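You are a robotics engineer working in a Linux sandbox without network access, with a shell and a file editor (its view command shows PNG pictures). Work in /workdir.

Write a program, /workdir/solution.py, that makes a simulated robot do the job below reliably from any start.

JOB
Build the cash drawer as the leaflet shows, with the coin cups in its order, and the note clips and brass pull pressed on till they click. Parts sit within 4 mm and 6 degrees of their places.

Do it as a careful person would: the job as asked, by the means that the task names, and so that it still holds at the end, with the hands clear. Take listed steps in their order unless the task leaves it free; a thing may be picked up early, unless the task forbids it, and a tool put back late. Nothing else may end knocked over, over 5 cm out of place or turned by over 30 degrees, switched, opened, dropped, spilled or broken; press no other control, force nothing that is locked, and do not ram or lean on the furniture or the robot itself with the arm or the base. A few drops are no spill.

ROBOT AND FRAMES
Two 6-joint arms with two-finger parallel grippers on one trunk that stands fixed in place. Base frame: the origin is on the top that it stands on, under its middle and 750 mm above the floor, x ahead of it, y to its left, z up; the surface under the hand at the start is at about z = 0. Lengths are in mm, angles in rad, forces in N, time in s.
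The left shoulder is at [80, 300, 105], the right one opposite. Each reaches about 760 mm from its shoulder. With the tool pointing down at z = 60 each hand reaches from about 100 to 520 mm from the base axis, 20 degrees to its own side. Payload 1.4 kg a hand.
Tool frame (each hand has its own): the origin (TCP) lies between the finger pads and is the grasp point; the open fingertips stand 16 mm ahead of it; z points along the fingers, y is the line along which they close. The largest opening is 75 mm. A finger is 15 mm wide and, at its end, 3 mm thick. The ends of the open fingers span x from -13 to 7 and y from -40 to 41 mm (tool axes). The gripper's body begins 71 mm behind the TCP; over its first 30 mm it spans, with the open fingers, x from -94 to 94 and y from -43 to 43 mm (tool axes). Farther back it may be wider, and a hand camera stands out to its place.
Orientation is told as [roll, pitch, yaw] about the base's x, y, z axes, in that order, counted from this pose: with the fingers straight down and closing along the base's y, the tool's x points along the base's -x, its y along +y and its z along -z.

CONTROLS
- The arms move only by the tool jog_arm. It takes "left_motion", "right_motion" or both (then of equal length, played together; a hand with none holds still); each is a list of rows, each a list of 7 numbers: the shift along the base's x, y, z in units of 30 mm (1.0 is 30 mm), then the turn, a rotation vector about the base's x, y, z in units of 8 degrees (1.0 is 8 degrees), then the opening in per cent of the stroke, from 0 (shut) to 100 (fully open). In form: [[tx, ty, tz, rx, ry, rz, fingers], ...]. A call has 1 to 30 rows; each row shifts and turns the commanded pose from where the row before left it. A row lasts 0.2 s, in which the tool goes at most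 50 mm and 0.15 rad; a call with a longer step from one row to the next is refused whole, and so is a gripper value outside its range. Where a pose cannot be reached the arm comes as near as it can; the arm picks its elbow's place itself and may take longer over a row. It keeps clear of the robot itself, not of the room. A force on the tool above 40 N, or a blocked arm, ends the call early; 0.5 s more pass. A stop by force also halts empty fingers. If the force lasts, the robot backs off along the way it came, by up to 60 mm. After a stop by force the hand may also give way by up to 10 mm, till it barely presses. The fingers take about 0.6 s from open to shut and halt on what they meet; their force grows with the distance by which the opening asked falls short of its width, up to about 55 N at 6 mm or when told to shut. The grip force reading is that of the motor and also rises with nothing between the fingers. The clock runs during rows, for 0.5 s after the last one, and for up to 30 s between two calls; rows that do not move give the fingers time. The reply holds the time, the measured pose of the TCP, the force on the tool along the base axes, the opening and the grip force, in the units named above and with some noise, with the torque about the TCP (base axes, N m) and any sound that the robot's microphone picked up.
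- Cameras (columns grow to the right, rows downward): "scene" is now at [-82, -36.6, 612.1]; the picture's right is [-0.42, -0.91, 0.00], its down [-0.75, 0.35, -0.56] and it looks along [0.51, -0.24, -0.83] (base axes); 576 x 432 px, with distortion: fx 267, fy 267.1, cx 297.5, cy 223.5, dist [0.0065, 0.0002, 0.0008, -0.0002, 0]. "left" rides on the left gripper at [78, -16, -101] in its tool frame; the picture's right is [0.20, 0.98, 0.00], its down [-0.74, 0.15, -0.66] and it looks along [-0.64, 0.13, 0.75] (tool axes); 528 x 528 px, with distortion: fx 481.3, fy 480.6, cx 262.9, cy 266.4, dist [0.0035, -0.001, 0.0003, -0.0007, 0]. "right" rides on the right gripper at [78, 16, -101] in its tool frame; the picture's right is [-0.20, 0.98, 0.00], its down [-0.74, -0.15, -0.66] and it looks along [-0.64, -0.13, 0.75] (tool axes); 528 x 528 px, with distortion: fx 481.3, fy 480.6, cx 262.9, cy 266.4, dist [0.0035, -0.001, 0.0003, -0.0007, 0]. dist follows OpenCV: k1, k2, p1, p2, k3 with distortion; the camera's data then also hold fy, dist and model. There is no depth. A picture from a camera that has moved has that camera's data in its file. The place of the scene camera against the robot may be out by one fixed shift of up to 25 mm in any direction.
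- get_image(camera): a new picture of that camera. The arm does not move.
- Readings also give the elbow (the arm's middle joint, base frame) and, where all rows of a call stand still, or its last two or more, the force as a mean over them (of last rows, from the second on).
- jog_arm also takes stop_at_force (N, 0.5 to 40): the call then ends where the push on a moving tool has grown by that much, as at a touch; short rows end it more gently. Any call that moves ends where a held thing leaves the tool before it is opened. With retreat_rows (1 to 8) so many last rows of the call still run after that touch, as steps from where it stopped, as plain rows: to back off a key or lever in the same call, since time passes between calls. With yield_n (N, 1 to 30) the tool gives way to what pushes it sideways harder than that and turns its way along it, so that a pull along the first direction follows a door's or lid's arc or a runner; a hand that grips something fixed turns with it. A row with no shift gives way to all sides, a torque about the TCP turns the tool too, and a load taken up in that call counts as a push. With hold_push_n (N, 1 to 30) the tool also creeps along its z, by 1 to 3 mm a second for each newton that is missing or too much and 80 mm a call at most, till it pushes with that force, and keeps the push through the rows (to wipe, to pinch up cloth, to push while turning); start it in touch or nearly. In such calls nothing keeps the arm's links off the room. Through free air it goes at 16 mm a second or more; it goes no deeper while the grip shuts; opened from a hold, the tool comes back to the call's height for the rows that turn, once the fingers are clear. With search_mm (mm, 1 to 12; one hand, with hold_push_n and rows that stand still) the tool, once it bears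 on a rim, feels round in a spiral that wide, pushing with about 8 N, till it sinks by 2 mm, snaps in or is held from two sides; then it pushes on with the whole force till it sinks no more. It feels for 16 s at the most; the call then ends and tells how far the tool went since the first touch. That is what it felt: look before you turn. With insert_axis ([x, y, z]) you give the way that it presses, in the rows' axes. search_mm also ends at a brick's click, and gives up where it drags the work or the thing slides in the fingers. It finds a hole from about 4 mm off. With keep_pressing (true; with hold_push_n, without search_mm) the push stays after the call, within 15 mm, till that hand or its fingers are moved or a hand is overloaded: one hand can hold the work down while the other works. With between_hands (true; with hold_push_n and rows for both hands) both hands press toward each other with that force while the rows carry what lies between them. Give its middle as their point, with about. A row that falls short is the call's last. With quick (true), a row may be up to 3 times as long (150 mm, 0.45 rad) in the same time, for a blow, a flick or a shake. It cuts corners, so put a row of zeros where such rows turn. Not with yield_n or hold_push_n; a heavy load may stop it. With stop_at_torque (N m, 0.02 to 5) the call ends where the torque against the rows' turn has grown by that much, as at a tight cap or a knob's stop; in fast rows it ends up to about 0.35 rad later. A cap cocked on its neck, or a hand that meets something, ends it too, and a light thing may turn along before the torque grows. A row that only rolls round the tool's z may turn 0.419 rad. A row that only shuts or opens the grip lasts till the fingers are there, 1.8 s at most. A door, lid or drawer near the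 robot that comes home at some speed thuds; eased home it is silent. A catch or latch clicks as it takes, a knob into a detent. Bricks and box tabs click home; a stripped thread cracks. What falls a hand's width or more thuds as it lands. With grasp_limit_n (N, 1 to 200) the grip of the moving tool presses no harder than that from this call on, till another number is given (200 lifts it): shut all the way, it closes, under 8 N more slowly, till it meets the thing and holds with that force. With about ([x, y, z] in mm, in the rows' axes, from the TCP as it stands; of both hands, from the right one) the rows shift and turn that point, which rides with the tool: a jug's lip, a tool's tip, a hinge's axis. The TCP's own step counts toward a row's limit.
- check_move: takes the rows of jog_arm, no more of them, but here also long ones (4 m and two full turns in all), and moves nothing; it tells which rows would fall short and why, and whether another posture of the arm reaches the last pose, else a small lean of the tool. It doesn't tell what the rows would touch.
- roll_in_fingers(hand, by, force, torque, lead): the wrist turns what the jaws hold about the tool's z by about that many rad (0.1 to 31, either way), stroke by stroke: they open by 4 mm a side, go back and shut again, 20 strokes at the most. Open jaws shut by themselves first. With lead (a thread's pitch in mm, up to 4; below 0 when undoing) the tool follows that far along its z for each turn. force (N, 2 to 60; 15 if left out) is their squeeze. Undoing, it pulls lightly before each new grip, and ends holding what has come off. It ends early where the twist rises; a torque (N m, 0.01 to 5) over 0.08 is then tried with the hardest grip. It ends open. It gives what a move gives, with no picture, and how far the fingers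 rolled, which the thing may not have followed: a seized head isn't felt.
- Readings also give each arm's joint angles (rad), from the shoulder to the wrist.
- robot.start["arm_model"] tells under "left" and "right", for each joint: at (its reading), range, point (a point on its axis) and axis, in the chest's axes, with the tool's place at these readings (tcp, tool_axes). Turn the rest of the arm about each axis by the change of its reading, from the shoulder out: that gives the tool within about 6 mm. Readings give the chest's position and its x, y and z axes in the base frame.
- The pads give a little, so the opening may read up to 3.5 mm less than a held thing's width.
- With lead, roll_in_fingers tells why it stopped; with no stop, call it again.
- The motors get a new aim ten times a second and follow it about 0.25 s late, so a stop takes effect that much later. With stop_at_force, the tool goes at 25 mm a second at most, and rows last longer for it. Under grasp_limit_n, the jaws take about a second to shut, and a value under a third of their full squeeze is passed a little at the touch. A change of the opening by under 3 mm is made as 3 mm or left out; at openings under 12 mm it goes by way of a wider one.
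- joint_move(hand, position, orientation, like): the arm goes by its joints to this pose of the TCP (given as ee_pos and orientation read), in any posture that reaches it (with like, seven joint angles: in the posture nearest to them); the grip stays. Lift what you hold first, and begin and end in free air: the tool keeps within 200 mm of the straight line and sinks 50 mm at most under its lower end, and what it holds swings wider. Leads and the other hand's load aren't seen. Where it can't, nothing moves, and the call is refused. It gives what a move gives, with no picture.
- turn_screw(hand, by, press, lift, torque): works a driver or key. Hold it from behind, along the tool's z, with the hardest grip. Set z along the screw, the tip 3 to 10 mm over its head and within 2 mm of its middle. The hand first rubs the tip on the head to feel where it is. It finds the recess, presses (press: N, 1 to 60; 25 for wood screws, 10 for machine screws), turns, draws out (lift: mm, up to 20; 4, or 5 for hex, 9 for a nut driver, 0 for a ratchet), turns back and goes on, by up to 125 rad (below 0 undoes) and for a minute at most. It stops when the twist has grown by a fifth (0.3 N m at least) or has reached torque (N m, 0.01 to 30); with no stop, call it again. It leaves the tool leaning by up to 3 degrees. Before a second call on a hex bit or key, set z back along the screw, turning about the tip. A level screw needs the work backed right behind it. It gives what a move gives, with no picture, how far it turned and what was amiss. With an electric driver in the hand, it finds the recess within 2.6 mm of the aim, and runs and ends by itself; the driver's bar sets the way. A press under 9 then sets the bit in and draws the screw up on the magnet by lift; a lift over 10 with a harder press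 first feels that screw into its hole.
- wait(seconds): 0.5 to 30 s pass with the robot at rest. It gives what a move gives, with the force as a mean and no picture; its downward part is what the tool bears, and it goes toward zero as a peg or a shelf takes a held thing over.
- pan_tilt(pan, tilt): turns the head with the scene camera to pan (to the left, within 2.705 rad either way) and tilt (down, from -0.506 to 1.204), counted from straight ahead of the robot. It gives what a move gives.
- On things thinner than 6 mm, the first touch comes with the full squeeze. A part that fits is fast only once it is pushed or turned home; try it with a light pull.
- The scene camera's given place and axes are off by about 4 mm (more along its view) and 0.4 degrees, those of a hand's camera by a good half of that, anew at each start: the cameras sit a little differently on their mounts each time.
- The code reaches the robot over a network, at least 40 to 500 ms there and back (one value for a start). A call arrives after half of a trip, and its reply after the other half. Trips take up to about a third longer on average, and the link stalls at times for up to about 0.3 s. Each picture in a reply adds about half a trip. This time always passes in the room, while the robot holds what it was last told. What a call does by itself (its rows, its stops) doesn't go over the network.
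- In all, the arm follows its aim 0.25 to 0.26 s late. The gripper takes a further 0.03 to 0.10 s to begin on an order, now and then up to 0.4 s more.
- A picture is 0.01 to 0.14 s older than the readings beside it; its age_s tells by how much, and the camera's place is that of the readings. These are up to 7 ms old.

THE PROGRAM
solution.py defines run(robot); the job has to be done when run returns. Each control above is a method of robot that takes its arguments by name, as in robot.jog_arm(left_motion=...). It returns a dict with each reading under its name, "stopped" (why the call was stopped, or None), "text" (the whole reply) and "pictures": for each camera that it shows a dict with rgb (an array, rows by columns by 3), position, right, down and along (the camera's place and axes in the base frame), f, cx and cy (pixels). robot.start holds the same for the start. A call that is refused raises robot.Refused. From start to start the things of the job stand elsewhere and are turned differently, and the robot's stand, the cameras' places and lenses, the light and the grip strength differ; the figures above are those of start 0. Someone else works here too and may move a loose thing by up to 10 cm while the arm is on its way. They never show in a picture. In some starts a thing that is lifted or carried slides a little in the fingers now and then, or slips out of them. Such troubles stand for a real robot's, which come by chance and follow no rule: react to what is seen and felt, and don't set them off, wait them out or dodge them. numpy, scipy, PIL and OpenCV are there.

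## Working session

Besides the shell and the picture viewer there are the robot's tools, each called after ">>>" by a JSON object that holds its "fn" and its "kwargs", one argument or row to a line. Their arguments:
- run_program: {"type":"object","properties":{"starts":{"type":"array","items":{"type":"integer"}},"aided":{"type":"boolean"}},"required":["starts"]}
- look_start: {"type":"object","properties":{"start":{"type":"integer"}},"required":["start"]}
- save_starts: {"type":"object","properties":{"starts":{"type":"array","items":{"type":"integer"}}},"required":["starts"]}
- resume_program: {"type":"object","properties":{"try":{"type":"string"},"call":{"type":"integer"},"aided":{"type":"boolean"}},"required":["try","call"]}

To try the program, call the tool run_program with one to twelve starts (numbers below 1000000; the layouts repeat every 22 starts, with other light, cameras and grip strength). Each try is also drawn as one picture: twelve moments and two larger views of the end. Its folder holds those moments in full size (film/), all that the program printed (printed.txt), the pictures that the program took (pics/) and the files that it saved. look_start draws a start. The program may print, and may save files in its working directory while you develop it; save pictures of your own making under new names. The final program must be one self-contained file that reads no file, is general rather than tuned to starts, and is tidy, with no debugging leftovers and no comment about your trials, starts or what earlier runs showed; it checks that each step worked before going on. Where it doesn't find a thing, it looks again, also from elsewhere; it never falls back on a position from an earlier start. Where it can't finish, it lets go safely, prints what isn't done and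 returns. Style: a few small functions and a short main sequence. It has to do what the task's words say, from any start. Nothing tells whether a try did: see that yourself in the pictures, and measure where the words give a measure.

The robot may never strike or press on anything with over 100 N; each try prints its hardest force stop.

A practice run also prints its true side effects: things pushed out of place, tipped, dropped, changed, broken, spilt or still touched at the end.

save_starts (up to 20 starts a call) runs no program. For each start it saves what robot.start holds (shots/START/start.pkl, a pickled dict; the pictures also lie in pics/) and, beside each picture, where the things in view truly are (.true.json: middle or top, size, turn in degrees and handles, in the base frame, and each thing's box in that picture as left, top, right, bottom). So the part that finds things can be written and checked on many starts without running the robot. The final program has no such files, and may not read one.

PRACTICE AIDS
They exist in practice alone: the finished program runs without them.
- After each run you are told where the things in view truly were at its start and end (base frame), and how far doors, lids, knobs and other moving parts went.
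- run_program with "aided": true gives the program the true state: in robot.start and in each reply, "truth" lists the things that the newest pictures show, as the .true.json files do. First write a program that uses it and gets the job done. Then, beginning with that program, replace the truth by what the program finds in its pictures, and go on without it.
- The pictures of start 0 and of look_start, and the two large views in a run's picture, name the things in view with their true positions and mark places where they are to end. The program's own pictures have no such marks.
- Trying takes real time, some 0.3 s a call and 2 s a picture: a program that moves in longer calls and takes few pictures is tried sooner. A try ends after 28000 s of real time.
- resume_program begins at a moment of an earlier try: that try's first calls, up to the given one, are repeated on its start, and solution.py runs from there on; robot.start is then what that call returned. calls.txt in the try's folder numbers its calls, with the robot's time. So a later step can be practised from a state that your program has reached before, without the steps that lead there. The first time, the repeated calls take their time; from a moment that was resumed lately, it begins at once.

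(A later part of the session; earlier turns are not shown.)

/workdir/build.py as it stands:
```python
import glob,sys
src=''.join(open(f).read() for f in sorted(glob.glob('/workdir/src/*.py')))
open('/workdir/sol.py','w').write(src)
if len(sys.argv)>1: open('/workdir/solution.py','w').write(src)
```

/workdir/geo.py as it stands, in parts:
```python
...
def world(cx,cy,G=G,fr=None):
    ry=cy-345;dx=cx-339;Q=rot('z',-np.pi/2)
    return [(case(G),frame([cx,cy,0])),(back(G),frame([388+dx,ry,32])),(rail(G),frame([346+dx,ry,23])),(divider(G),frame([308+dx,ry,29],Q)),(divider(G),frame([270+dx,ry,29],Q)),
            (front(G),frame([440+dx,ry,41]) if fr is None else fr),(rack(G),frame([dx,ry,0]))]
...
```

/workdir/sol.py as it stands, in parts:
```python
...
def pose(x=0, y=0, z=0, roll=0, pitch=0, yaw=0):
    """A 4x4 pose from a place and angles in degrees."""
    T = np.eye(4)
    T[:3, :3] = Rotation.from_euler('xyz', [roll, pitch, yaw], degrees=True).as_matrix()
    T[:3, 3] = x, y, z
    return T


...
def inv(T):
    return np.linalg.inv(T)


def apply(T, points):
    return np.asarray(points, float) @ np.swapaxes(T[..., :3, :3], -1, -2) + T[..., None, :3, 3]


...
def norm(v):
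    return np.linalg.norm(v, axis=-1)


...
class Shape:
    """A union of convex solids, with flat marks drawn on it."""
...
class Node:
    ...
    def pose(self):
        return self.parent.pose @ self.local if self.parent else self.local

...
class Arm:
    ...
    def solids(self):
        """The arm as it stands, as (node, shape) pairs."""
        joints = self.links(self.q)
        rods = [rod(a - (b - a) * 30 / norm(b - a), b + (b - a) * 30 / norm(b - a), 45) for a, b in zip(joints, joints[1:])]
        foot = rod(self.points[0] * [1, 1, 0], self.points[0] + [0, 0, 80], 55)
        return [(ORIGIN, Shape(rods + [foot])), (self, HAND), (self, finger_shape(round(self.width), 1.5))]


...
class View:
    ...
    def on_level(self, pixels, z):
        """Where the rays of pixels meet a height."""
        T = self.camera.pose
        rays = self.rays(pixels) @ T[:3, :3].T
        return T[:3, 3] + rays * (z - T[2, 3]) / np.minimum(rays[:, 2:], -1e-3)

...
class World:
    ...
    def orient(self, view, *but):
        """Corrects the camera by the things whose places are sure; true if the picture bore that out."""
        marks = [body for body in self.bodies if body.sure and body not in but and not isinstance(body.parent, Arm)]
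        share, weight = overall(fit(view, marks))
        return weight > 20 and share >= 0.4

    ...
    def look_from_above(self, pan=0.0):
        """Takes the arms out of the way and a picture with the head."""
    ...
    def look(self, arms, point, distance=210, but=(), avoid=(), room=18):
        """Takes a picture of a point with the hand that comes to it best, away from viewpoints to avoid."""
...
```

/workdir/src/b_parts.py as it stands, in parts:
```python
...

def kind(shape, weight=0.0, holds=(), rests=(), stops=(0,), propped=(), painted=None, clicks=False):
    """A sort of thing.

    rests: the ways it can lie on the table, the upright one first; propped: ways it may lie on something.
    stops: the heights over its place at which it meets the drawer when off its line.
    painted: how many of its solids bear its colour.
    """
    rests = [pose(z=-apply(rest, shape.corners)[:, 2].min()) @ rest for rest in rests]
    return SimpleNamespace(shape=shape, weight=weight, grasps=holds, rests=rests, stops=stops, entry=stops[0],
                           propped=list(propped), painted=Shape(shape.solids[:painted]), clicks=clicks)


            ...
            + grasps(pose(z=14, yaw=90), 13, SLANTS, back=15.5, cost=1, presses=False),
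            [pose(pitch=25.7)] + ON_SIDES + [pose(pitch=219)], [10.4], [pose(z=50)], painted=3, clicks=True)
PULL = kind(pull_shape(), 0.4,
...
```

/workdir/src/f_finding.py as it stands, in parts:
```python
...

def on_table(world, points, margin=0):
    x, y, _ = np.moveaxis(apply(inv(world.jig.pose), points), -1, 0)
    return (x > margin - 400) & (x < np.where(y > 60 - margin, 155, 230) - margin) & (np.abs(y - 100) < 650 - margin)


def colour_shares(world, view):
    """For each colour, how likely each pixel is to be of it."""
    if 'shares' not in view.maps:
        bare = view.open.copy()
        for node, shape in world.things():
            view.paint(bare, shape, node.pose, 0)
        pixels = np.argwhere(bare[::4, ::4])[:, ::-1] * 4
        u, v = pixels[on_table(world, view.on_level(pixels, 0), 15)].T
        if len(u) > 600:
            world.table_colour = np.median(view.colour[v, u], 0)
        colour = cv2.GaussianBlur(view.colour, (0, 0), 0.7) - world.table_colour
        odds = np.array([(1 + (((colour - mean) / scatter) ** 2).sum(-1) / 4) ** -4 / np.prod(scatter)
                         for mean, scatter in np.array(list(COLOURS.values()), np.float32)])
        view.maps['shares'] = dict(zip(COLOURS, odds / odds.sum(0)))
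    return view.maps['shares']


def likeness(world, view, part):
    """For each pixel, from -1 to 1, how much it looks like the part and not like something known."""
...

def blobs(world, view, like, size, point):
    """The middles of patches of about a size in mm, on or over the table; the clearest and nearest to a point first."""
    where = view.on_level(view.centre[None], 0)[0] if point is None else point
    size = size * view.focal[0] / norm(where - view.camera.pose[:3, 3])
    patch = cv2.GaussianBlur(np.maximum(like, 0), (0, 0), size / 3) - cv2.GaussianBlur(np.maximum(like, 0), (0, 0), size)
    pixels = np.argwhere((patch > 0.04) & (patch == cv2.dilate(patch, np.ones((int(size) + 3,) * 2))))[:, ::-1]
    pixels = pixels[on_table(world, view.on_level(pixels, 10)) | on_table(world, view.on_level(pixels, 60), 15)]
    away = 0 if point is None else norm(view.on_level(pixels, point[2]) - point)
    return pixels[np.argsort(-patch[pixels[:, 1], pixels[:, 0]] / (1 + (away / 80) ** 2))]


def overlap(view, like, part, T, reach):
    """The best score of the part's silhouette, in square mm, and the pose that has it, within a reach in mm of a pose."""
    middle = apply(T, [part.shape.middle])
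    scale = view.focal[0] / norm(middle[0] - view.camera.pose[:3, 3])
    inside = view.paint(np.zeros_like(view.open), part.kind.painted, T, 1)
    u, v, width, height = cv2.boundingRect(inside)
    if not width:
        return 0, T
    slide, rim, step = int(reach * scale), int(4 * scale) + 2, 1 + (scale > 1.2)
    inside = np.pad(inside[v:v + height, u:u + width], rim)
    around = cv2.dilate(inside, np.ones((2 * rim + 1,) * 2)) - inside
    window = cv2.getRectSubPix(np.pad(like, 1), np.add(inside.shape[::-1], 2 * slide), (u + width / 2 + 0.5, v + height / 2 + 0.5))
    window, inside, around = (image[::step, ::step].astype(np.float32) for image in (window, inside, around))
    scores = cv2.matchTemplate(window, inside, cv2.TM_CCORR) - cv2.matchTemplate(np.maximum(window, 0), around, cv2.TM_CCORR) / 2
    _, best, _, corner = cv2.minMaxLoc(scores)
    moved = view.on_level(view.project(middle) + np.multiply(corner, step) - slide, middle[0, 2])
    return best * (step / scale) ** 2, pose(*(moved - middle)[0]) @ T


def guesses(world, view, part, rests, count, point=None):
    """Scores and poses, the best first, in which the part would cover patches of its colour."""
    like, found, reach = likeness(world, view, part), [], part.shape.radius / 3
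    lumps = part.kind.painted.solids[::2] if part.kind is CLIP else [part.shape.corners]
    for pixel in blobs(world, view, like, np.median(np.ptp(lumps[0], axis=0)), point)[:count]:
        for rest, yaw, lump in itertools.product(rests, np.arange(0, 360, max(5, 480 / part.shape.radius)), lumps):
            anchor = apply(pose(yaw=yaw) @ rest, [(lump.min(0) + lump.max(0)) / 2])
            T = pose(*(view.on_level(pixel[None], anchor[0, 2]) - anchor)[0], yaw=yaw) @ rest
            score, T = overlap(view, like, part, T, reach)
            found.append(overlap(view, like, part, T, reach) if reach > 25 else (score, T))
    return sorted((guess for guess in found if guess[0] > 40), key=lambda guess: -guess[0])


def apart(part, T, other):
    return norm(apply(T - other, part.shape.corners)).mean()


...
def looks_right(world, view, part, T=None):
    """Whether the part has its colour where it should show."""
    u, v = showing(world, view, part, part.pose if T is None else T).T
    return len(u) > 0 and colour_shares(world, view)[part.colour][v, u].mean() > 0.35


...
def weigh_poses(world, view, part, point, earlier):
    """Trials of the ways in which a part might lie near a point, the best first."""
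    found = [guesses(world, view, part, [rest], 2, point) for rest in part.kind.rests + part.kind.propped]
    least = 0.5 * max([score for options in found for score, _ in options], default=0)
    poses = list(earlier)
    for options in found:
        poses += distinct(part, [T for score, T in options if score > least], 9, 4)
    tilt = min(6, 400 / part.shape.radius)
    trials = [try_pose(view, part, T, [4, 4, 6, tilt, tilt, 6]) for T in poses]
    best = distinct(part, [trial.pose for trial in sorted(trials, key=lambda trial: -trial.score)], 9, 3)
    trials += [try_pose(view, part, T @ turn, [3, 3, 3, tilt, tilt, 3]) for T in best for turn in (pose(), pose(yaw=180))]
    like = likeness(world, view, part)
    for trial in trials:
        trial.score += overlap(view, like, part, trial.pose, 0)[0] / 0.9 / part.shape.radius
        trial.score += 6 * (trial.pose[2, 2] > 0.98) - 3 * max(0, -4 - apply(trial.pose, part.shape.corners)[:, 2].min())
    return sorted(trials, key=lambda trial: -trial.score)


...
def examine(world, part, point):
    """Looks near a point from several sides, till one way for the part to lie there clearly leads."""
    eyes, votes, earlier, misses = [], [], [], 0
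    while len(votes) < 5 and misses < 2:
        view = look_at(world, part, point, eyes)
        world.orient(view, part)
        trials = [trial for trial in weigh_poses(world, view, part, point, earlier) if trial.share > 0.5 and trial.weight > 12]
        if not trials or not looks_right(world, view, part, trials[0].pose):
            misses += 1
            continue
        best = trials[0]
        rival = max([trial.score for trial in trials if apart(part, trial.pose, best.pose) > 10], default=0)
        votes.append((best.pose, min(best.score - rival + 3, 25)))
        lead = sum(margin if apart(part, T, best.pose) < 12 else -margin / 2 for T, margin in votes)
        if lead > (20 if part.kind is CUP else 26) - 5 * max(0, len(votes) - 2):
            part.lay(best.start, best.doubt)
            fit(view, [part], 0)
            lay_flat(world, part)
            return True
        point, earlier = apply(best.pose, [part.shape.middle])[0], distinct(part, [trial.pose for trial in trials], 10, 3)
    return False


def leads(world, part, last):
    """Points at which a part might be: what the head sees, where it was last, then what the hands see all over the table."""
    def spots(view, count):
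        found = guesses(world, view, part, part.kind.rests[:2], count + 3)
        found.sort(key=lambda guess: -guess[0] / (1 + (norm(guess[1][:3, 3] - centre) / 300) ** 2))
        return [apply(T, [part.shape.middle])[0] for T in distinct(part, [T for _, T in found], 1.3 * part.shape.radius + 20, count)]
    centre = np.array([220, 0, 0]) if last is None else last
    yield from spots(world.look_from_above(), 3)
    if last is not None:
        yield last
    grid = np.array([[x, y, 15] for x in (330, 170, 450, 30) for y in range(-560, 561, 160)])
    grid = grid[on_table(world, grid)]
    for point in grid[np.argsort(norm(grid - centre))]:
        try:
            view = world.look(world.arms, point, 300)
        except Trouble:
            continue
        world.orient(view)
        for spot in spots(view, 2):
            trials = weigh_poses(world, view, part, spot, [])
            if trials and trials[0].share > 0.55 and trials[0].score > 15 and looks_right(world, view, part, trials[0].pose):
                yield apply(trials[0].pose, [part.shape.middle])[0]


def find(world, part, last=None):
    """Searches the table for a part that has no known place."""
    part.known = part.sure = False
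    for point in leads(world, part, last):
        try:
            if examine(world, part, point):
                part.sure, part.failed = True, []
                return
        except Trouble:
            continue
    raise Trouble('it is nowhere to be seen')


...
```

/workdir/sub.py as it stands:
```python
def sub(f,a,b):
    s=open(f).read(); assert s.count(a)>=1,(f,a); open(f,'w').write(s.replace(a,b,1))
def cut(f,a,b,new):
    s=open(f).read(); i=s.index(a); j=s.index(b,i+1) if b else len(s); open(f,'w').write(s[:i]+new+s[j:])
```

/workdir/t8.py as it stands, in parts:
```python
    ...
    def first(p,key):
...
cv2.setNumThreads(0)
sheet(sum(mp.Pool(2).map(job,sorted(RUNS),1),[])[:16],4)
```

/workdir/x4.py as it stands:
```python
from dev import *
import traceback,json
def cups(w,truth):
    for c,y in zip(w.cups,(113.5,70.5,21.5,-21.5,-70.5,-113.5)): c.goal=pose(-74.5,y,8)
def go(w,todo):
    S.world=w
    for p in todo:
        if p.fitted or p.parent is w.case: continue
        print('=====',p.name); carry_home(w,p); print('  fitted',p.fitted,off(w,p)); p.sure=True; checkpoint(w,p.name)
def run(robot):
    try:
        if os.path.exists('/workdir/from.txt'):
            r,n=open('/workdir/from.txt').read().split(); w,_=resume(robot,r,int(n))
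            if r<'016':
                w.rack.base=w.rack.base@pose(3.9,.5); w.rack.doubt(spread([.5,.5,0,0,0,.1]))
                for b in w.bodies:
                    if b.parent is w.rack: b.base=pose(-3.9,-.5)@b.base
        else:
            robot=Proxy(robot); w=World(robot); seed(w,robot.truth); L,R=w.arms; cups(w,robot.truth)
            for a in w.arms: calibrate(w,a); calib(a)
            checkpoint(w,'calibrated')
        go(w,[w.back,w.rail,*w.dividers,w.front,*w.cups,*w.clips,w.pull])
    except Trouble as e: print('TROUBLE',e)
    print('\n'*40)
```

View /workdir/tmp/a.png

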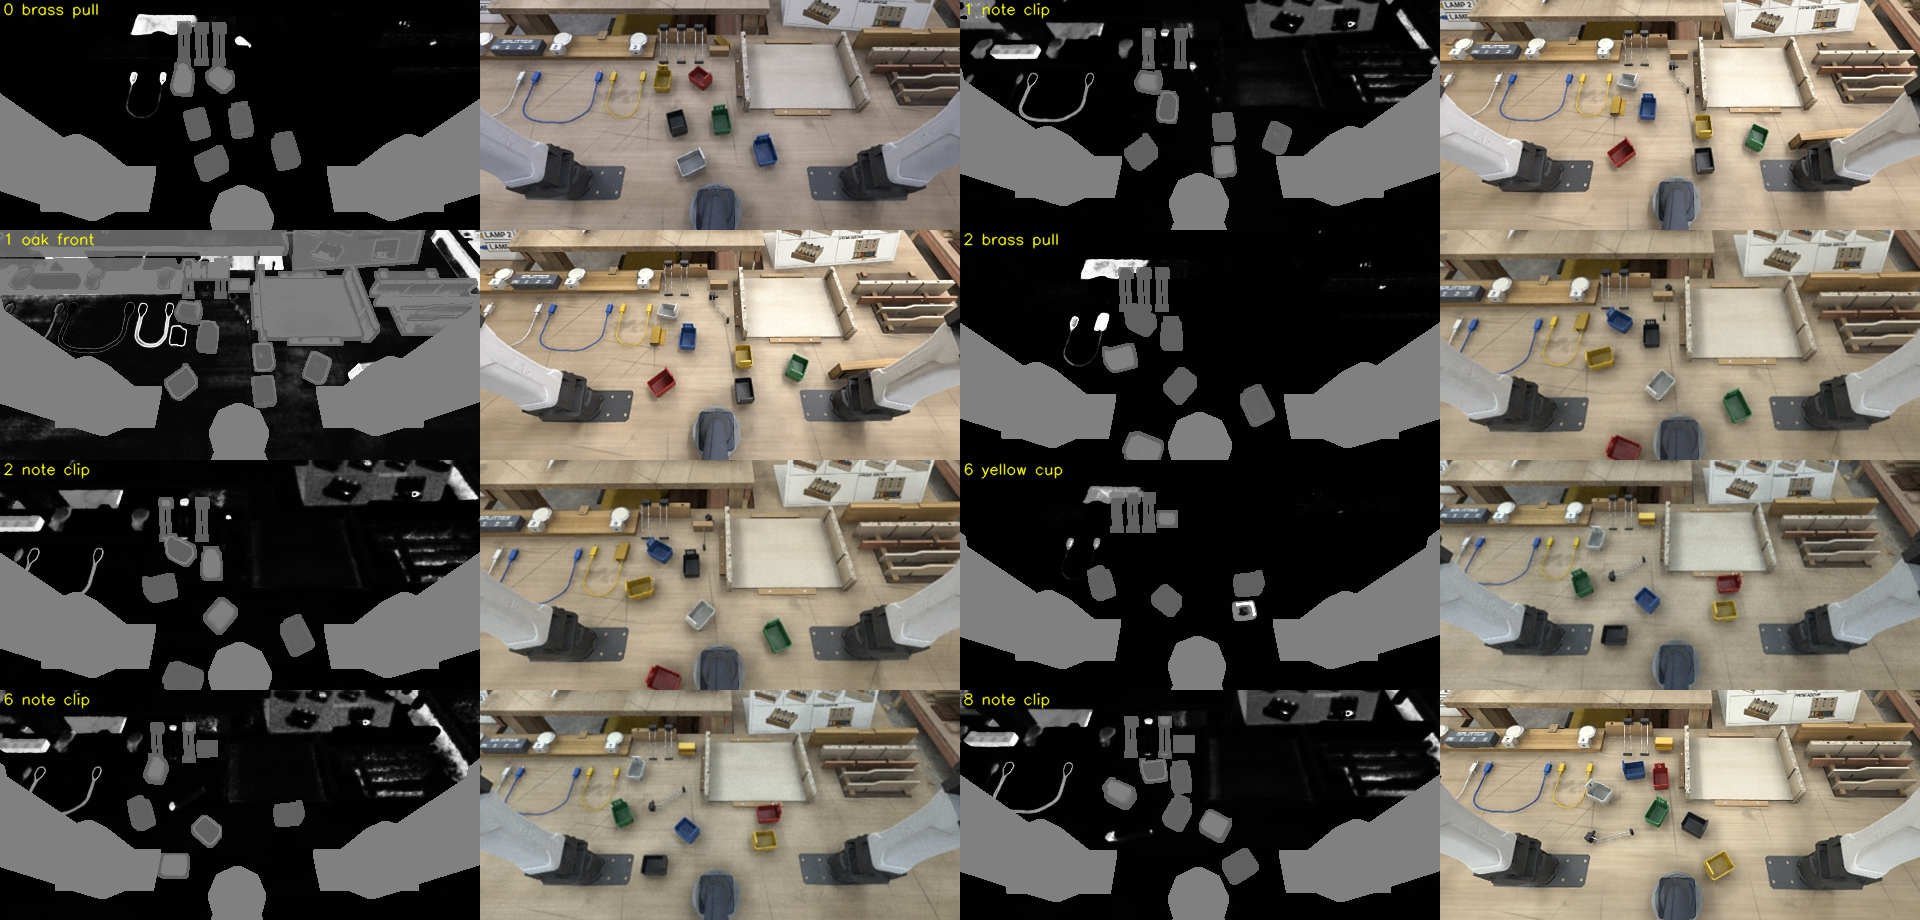

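```bash
cd /workdir && python - <<'E'
from sub import *
f='src/f_finding.py'
cut(f,"def on_table(","def colour_shares",'''def on_table(world, points, margin=0):
    """Whether points are over this job's part of the table."""
    x, y, _ = np.moveaxis(apply(inv(world.jig.pose), points), -1, 0)
    back = np.select([y > 400 - margin, y > 60 - margin, y > margin - 120], [70, 155, 230], 175)
    return (x > margin - 400) & (x < back - margin) & (np.abs(y) < 560 - margin)


''')
cut(f,"def blobs(","def overlap",'''def blobs(world, view, part, point, scatter):
    """The middles of patches of the part's colour and size, on or over the table; the clearest and nearest to a point first."""
    size = np.median(np.ptp(part.kind.lumps[0], axis=0)) * view.focal[0] / norm(point - view.camera.pose[:3, 3])
    like = np.maximum(likeness(world, view, part), 0)
    patch = cv2.GaussianBlur(like, (0, 0), size / 3) - cv2.GaussianBlur(like, (0, 0), size)
    pixels = np.argwhere((patch > 0.04) & (patch == cv2.dilate(patch, np.ones((int(size) + 3,) * 2))))[:, ::-1]
    pixels = pixels[on_table(world, view.on_level(pixels, 10)) | on_table(world, view.on_level(pixels, 60), 15)]
    away = norm(view.on_level(pixels, point[2]) - point)
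    return pixels[np.argsort(-patch[pixels[:, 1], pixels[:, 0]] / (1 + (away / scatter) ** 2))]


''')
cut(f,"def guesses(","def apart",'''def guesses(view, like, part, rest, pixels):
    """Scores and poses, the best first, in which the part would cover patches of its colour."""
    found, reach = [], part.shape.radius / 3
    for pixel, yaw, lump in itertools.product(pixels, np.arange(0, 360, max(5, 480 / part.shape.radius)), part.kind.lumps):
        anchor = apply(pose(yaw=yaw) @ rest, [(lump.min(0) + lump.max(0)) / 2])
        T = pose(*(view.on_level(pixel[None], anchor[0, 2]) - anchor)[0], yaw=yaw) @ rest
        score, T = overlap(view, like, part, T, reach)
        found.append(overlap(view, like, part, T, reach) if reach > 25 else (score, T))
    return sorted((guess for guess in found if guess[0] > 40), key=lambda guess: -guess[0])


''')
sub(f,"    found = [guesses(world, view, part, [rest], 2, point) for rest in part.kind.rests + part.kind.propped]\n","    like, pixels = likeness(world, view, part), blobs(world, view, part, point, 80)[:2]\n    found = [guesses(view, like, part, rest, pixels) for rest in part.kind.rests + part.kind.propped]\n")
sub(f,"    like = likeness(world, view, part)\n    for trial in trials:","    for trial in trials:")
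cut(f,"def leads(","def find(",'''def likely_poses(world, view, part, point, earlier=()):
    """As weigh_poses, but nothing unless the best of them is convincing."""
    trials = [trial for trial in weigh_poses(world, view, part, point, earlier) if trial.share > 0.5 and trial.weight > 12]
    return trials if trials and looks_right(world, view, part, trials[0].pose) else []


def leads(world, part, last):
    """Points at which a part might be: what the head sees, where it was last, then what the hands see all over the table."""
    centre, view = np.array([220, 0, 15]) if last is None else last, world.look_from_above()
    yield from view.on_level(blobs(world, view, part, centre, 300)[:3], 15)
    if last is not None:
        yield last
    grid = np.array([[x, y, 15] for x in (330, 170, 450, 30) for y in range(-640, 561, 160)])
    grid = grid[on_table(world, grid)]
    for point in grid[np.argsort(norm(grid - centre))]:
        try:
            view = world.look(world.arms, point, 300)
        except Trouble:
            continue
        world.orient(view)
        for trial in likely_poses(world, view, part, point)[:1]:
            yield apply(trial.pose, [part.shape.middle])[0]


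''')
cut(f,"        trials = [trial for trial in weigh_poses(world, view, part, point, earlier) if trial.share > 0.5 and trial.weight > 12]\n        if not trials or","            misses += 1",'''        trials = likely_poses(world, view, part, point, earlier)
        if not trials:
''')
f='src/b_parts.py'
sub(f,"propped=(), painted=None, clicks=False):","propped=(), lumps=(), clicks=False):")
sub(f,"    painted: how many of its solids bear its colour.\n","    lumps: the solids that bear its colour, if not all.\n")
sub(f,"propped=list(propped), painted=Shape(shape.solids[:painted]), clicks=clicks)","""propped=list(propped), clicks=clicks, lumps=[shape.solids[k] for k in lumps] or [shape.corners],
                           painted=Shape([shape.solids[k] for k in lumps] or shape.solids))""")
sub(f,"painted=3, clicks=True","lumps=(0, 2), clicks=True")
E
python build.py; sed -i 's/\[:16\],4)/[:6],2)/' t8.py; time python t8.py
```

```text
0 red[12] gre[13] blu[13, 176] yel[31] bla[13, 668, 60] whi[12, 80, 179] bra[9, 252, 324]
1 red[12] gre[12] blu[13, 177] yel[19, 79, 136] bla[16, 138, 637] whi[13, 181, 436] bra[7, 95, 143] not[44, 83, 744] oak[560, 493, 143]
6 red[14] gre[13] blu[12, 177] yel[24] bla[12, 79, 616] whi[12, 173, 413] not[43, 84, 615]
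2 red[12] gre[13] blu[12, 203] yel[21, 172] bla[13, 663] whi[12, 410, 180] bra[8, 71] not[83, 49, 756]
7 red[12] gre[12] blu[32, 198] yel[13, 157] bla[22] whi[13, 524, 194] bra[6, 362, 434]
8 red[14] gre[13] blu[12, 185] yel[24, 147] bla[12, 112, 695] whi[18, 112] not[46, 89, 586]
12 red[12] gre[12] blu[12, 222] yel[19] bla[12, 744, 596] whi[13, 196, 436] bra[6, 254, 323]
11 red[12] gre[19] blu[12, 188] yel[21, 149] bla[13, 132, 441] whi[12, 406, 196] not[45, 49, 51]
13 red[15] gre[12] blu[12, 170] yel[23, 73] bla[13, 348, 566] whi[15, 149, 136] bra[14, 233, 310]
14 red[14] gre[12] blu[12, 170] yel[27] bla[14, 66, 617] whi[13, 58, 168] bra[6, 64, 806] not[45, 49, 764]
17 red[12] gre[12] blu[12, 272] yel[18, 235, 168] bla[12, 534, 661] whi[12, 57, 252] bra[7, 423, 498]
18 red[13] gre[15] blu[12, 210] yel[30, 170] bla[12, 135, 130] whi[16, 144, 381] not[46, 48, 50]
real	0m43.224s
user	1m23.773s
sys	0m0.973s
```

```bash
cd /workdir && ls runs | tail -22 | tr '\n' ' '; grep -l "snap" runs/*/printed.txt; f=$(grep -l "snap" runs/*/printed.txt | tail -1); grep -v "^  fit\|^$" $f | grep -B9 -A6 "snap" | head -40 | cut -c1-170; cat x6.py | head -30
```

```text
018_start0 019_start0 020_start0 021_start0 022_start0 023_start0 024_start0 025_start0 025_start1 025_start11 025_start12 025_start13 025_start14 025_start17 025_start18 025_start2 025_start6 026_start1 026_start13 026_start6 026_start7 026_start8 runs/021_start0/printed.txt
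  [444] aim -0.2 -0.7 -5 (1.5 -0.4 2.5 | 0.20 -0.86 0.03) F 1 -0 3
  [445] aim -0.9 -1.5 -8 (2.5 0.2 -1.3 | 0.20 -1.10 0.04) F 2 0 9
  [446] aim -0.9 -1.9 -12 (2.7 -1.3 -1.7 | 0.28 -1.16 0.06) F 0 2 9
   in hand (8.4 -0.1 17.6 | -179.49 -24.69 179.55) off (2.5 -0.2 0.1 | 0.35 -1.30 0.19)
   press [449] [ 0  0 -8] (0.6 0.4 -2.0 | 0.34 -0.95 0.24) F [1.2 1.5 7.5]
   press [450] [  0   0 -12] (-0.1 1.1 -3.0 | 0.40 -0.72 0.38) F [ 1.7  0.9 11.6]
   press [451] [  0   0 -16] (-1.2 1.4 -4.2 | 0.40 -0.44 0.49) F [ 1.3  0.5 15.5]
   press [452] [  0   0 -20] (-2.7 1.6 -5.2 | 0.39 -0.15 0.48) F [ 1.7 -0.3 19.7]
   press [453] [  0   0 -24] (-4.8 1.3 -7.9 | 0.29 0.37 0.48) F [ 2.1 -1.  20.4]
   [454] heard: snap
   press [454] [  0   0 -28] (-5.7 1.3 -11.5 | 0.29 0.54 0.48) F [ 3.8  1.1 24. ]
   press [455] [  0   0 -32] (-5.8 2.1 -13.9 | 0.29 0.53 0.59) F [ 4.5  1.3 30.1]
   press [456] [  0   0 -36] (-6.1 2.4 -15.1 | 0.41 0.65 0.69) F [ 2.4 -0.1 33.5]
   press [457] [0 0 0] (1.7 1.4 -2.2 | 0.49 -1.83 0.42) F [ 3.1 -0.1  6.2]
 release [457] F [ 3.1 -0.1  6.2]
 fit_in -> None [462]
--
  [499] aim -0.0 0.0 14 (-1.4 -0.4 12.1 | 0.07 0.05 0.18) F -9 -4 -3
  [501] aim 0.2 -0.2 -3 (0.2 0.8 -0.9 | 0.09 -0.18 0.06) F 1 1 5
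  [502] aim -0.1 -0.4 -12 (1.0 0.5 -1.6 | 0.26 -0.59 -0.07) F 5 2 11
   in hand (3.5 -0.2 17.7 | 179.98 -9.91 179.97) off (0.8 0.2 -0.1 | 0.26 -0.19 -0.10)
   press [505] [ 0  0 -8] (0.2 0.6 -1.4 | 0.20 -0.19 -0.05) F [ 4.4  2.5 10.5]
   press [506] [  0   0 -12] (0.0 0.5 -2.3 | 0.32 -0.31 -0.03) F [ 5.2  1.2 13.4]
   press [507] [  0   0 -16] (-0.2 0.2 -3.3 | 0.37 -0.37 -0.13) F [ 3.2  1.8 17.2]
   press [508] [  0   0 -20] (-0.1 -0.1 -4.3 | 0.50 -0.59 -0.16) F [ 3.1  0.8 19.5]
   press [509] [  0   0 -24] (-1.7 -0.4 -6.7 | 0.51 -0.48 -0.05) F [ 2.   0.6 23.8]
   [510] heard: snap
   press [510] [  0   0 -28] (-1.4 -0.3 -8.3 | 0.40 -0.66 -0.00) F [ 2.   1.2 27. ]
   press [511] [  0   0 -32] (-2.0 0.1 -13.0 | 0.23 -0.72 -0.03) F [ 2.4  2.7 29.8]
   press [512] [  0   0 -36] (-2.0 -0.1 -14.5 | 0.23 -0.89 -0.03) F [ 4.7  1.6 36.8]
   press [513] [0 0 0] (1.2 0.6 -2.6 | 0.70 -2.50 -0.17) F [2.8 1.  6.7]
 release [513] F [2.8 1.  6.7]
 fit_in -> None [518]
--
   in hand (9.1 -0.0 16.2 | -179.72 -39.08 179.75) off (0.8 0.2 19.1 | 0.07 -0.21 0.14)
  [536] aim 0.4 0.1 3 (0.8 0.2 2.1 | -0.18 0.32 -0.08) F -1 -1 4
  [537] aim -0.4 -0.1 -8 (1.2 -0.1 0.7 | 0.02 -0.29 -0.17) F -1 1 10
   in hand (9.2 -0.0 16.2 | -179.75 -39.29 179.81) off (1.2 -0.7 1.4 | -0.18 -0.38 -0.24)
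   press [540] [ 0  0 -8] (-0.4 0.2 -0.5 | -0.33 -0.27 -0.23) F [ 4.3 -1.9  8.3]
   press [541] [  0   0 -12] (-3.0 0.6 -1.8 | -0.19 -0.05 -0.07) F [ 1.8 -0.5 11.6]
from x4 import *
def gaps(w,arm):
    T=arm.pose; print(show(T),show(inv(w.pull.pose)@T),arm.force,arm.command-arm.q)
    for nm,pts in (('finger',finger_shape(round(arm.width)).skin(3)),('hand',HAND.skin(6))):
        for node,shape in w.things():
            g=shape.gap(apply(inv(node.pose)@T,pts))
            if g.min()<14: print('     ',nm,getattr(node,'name','?'),round(g.min(),1),pts[g.argmin()])
def run(robot):
    w,arm,pic=load('/workdir/runs/017_start0/v0411.pkl',Proxy(robot,411)); S.world=w
    for a in w.arms: a.clicks=0
    sees(w,w.snap(arm),w.clips[0])
    arm,g,place=route(w,w.pull)[0]
    try: pick(w,arm,w.pull,g)
    except Trouble as e: print('TROUBLE',e)
    sees(w,w.snap(arm),w.pull); gaps(w,arm); w.snap()
    for width,shift in (30,0),(37,12),(37,-12):
        G=w.pull.pose@pose(0,shift)@g.pose
        try:
            arm.line(G@pose(z=-35),10); arm.open(width); arm.settle(G@pose(z=-30)); arm.line(G,5)
        except Trouble as e: print(e)
        print(width,shift); sees(w,w.snap(arm),w.pull); gaps(w,arm)
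    arm.line(G@pose(z=-55),10)
    print('\n'*40)
```

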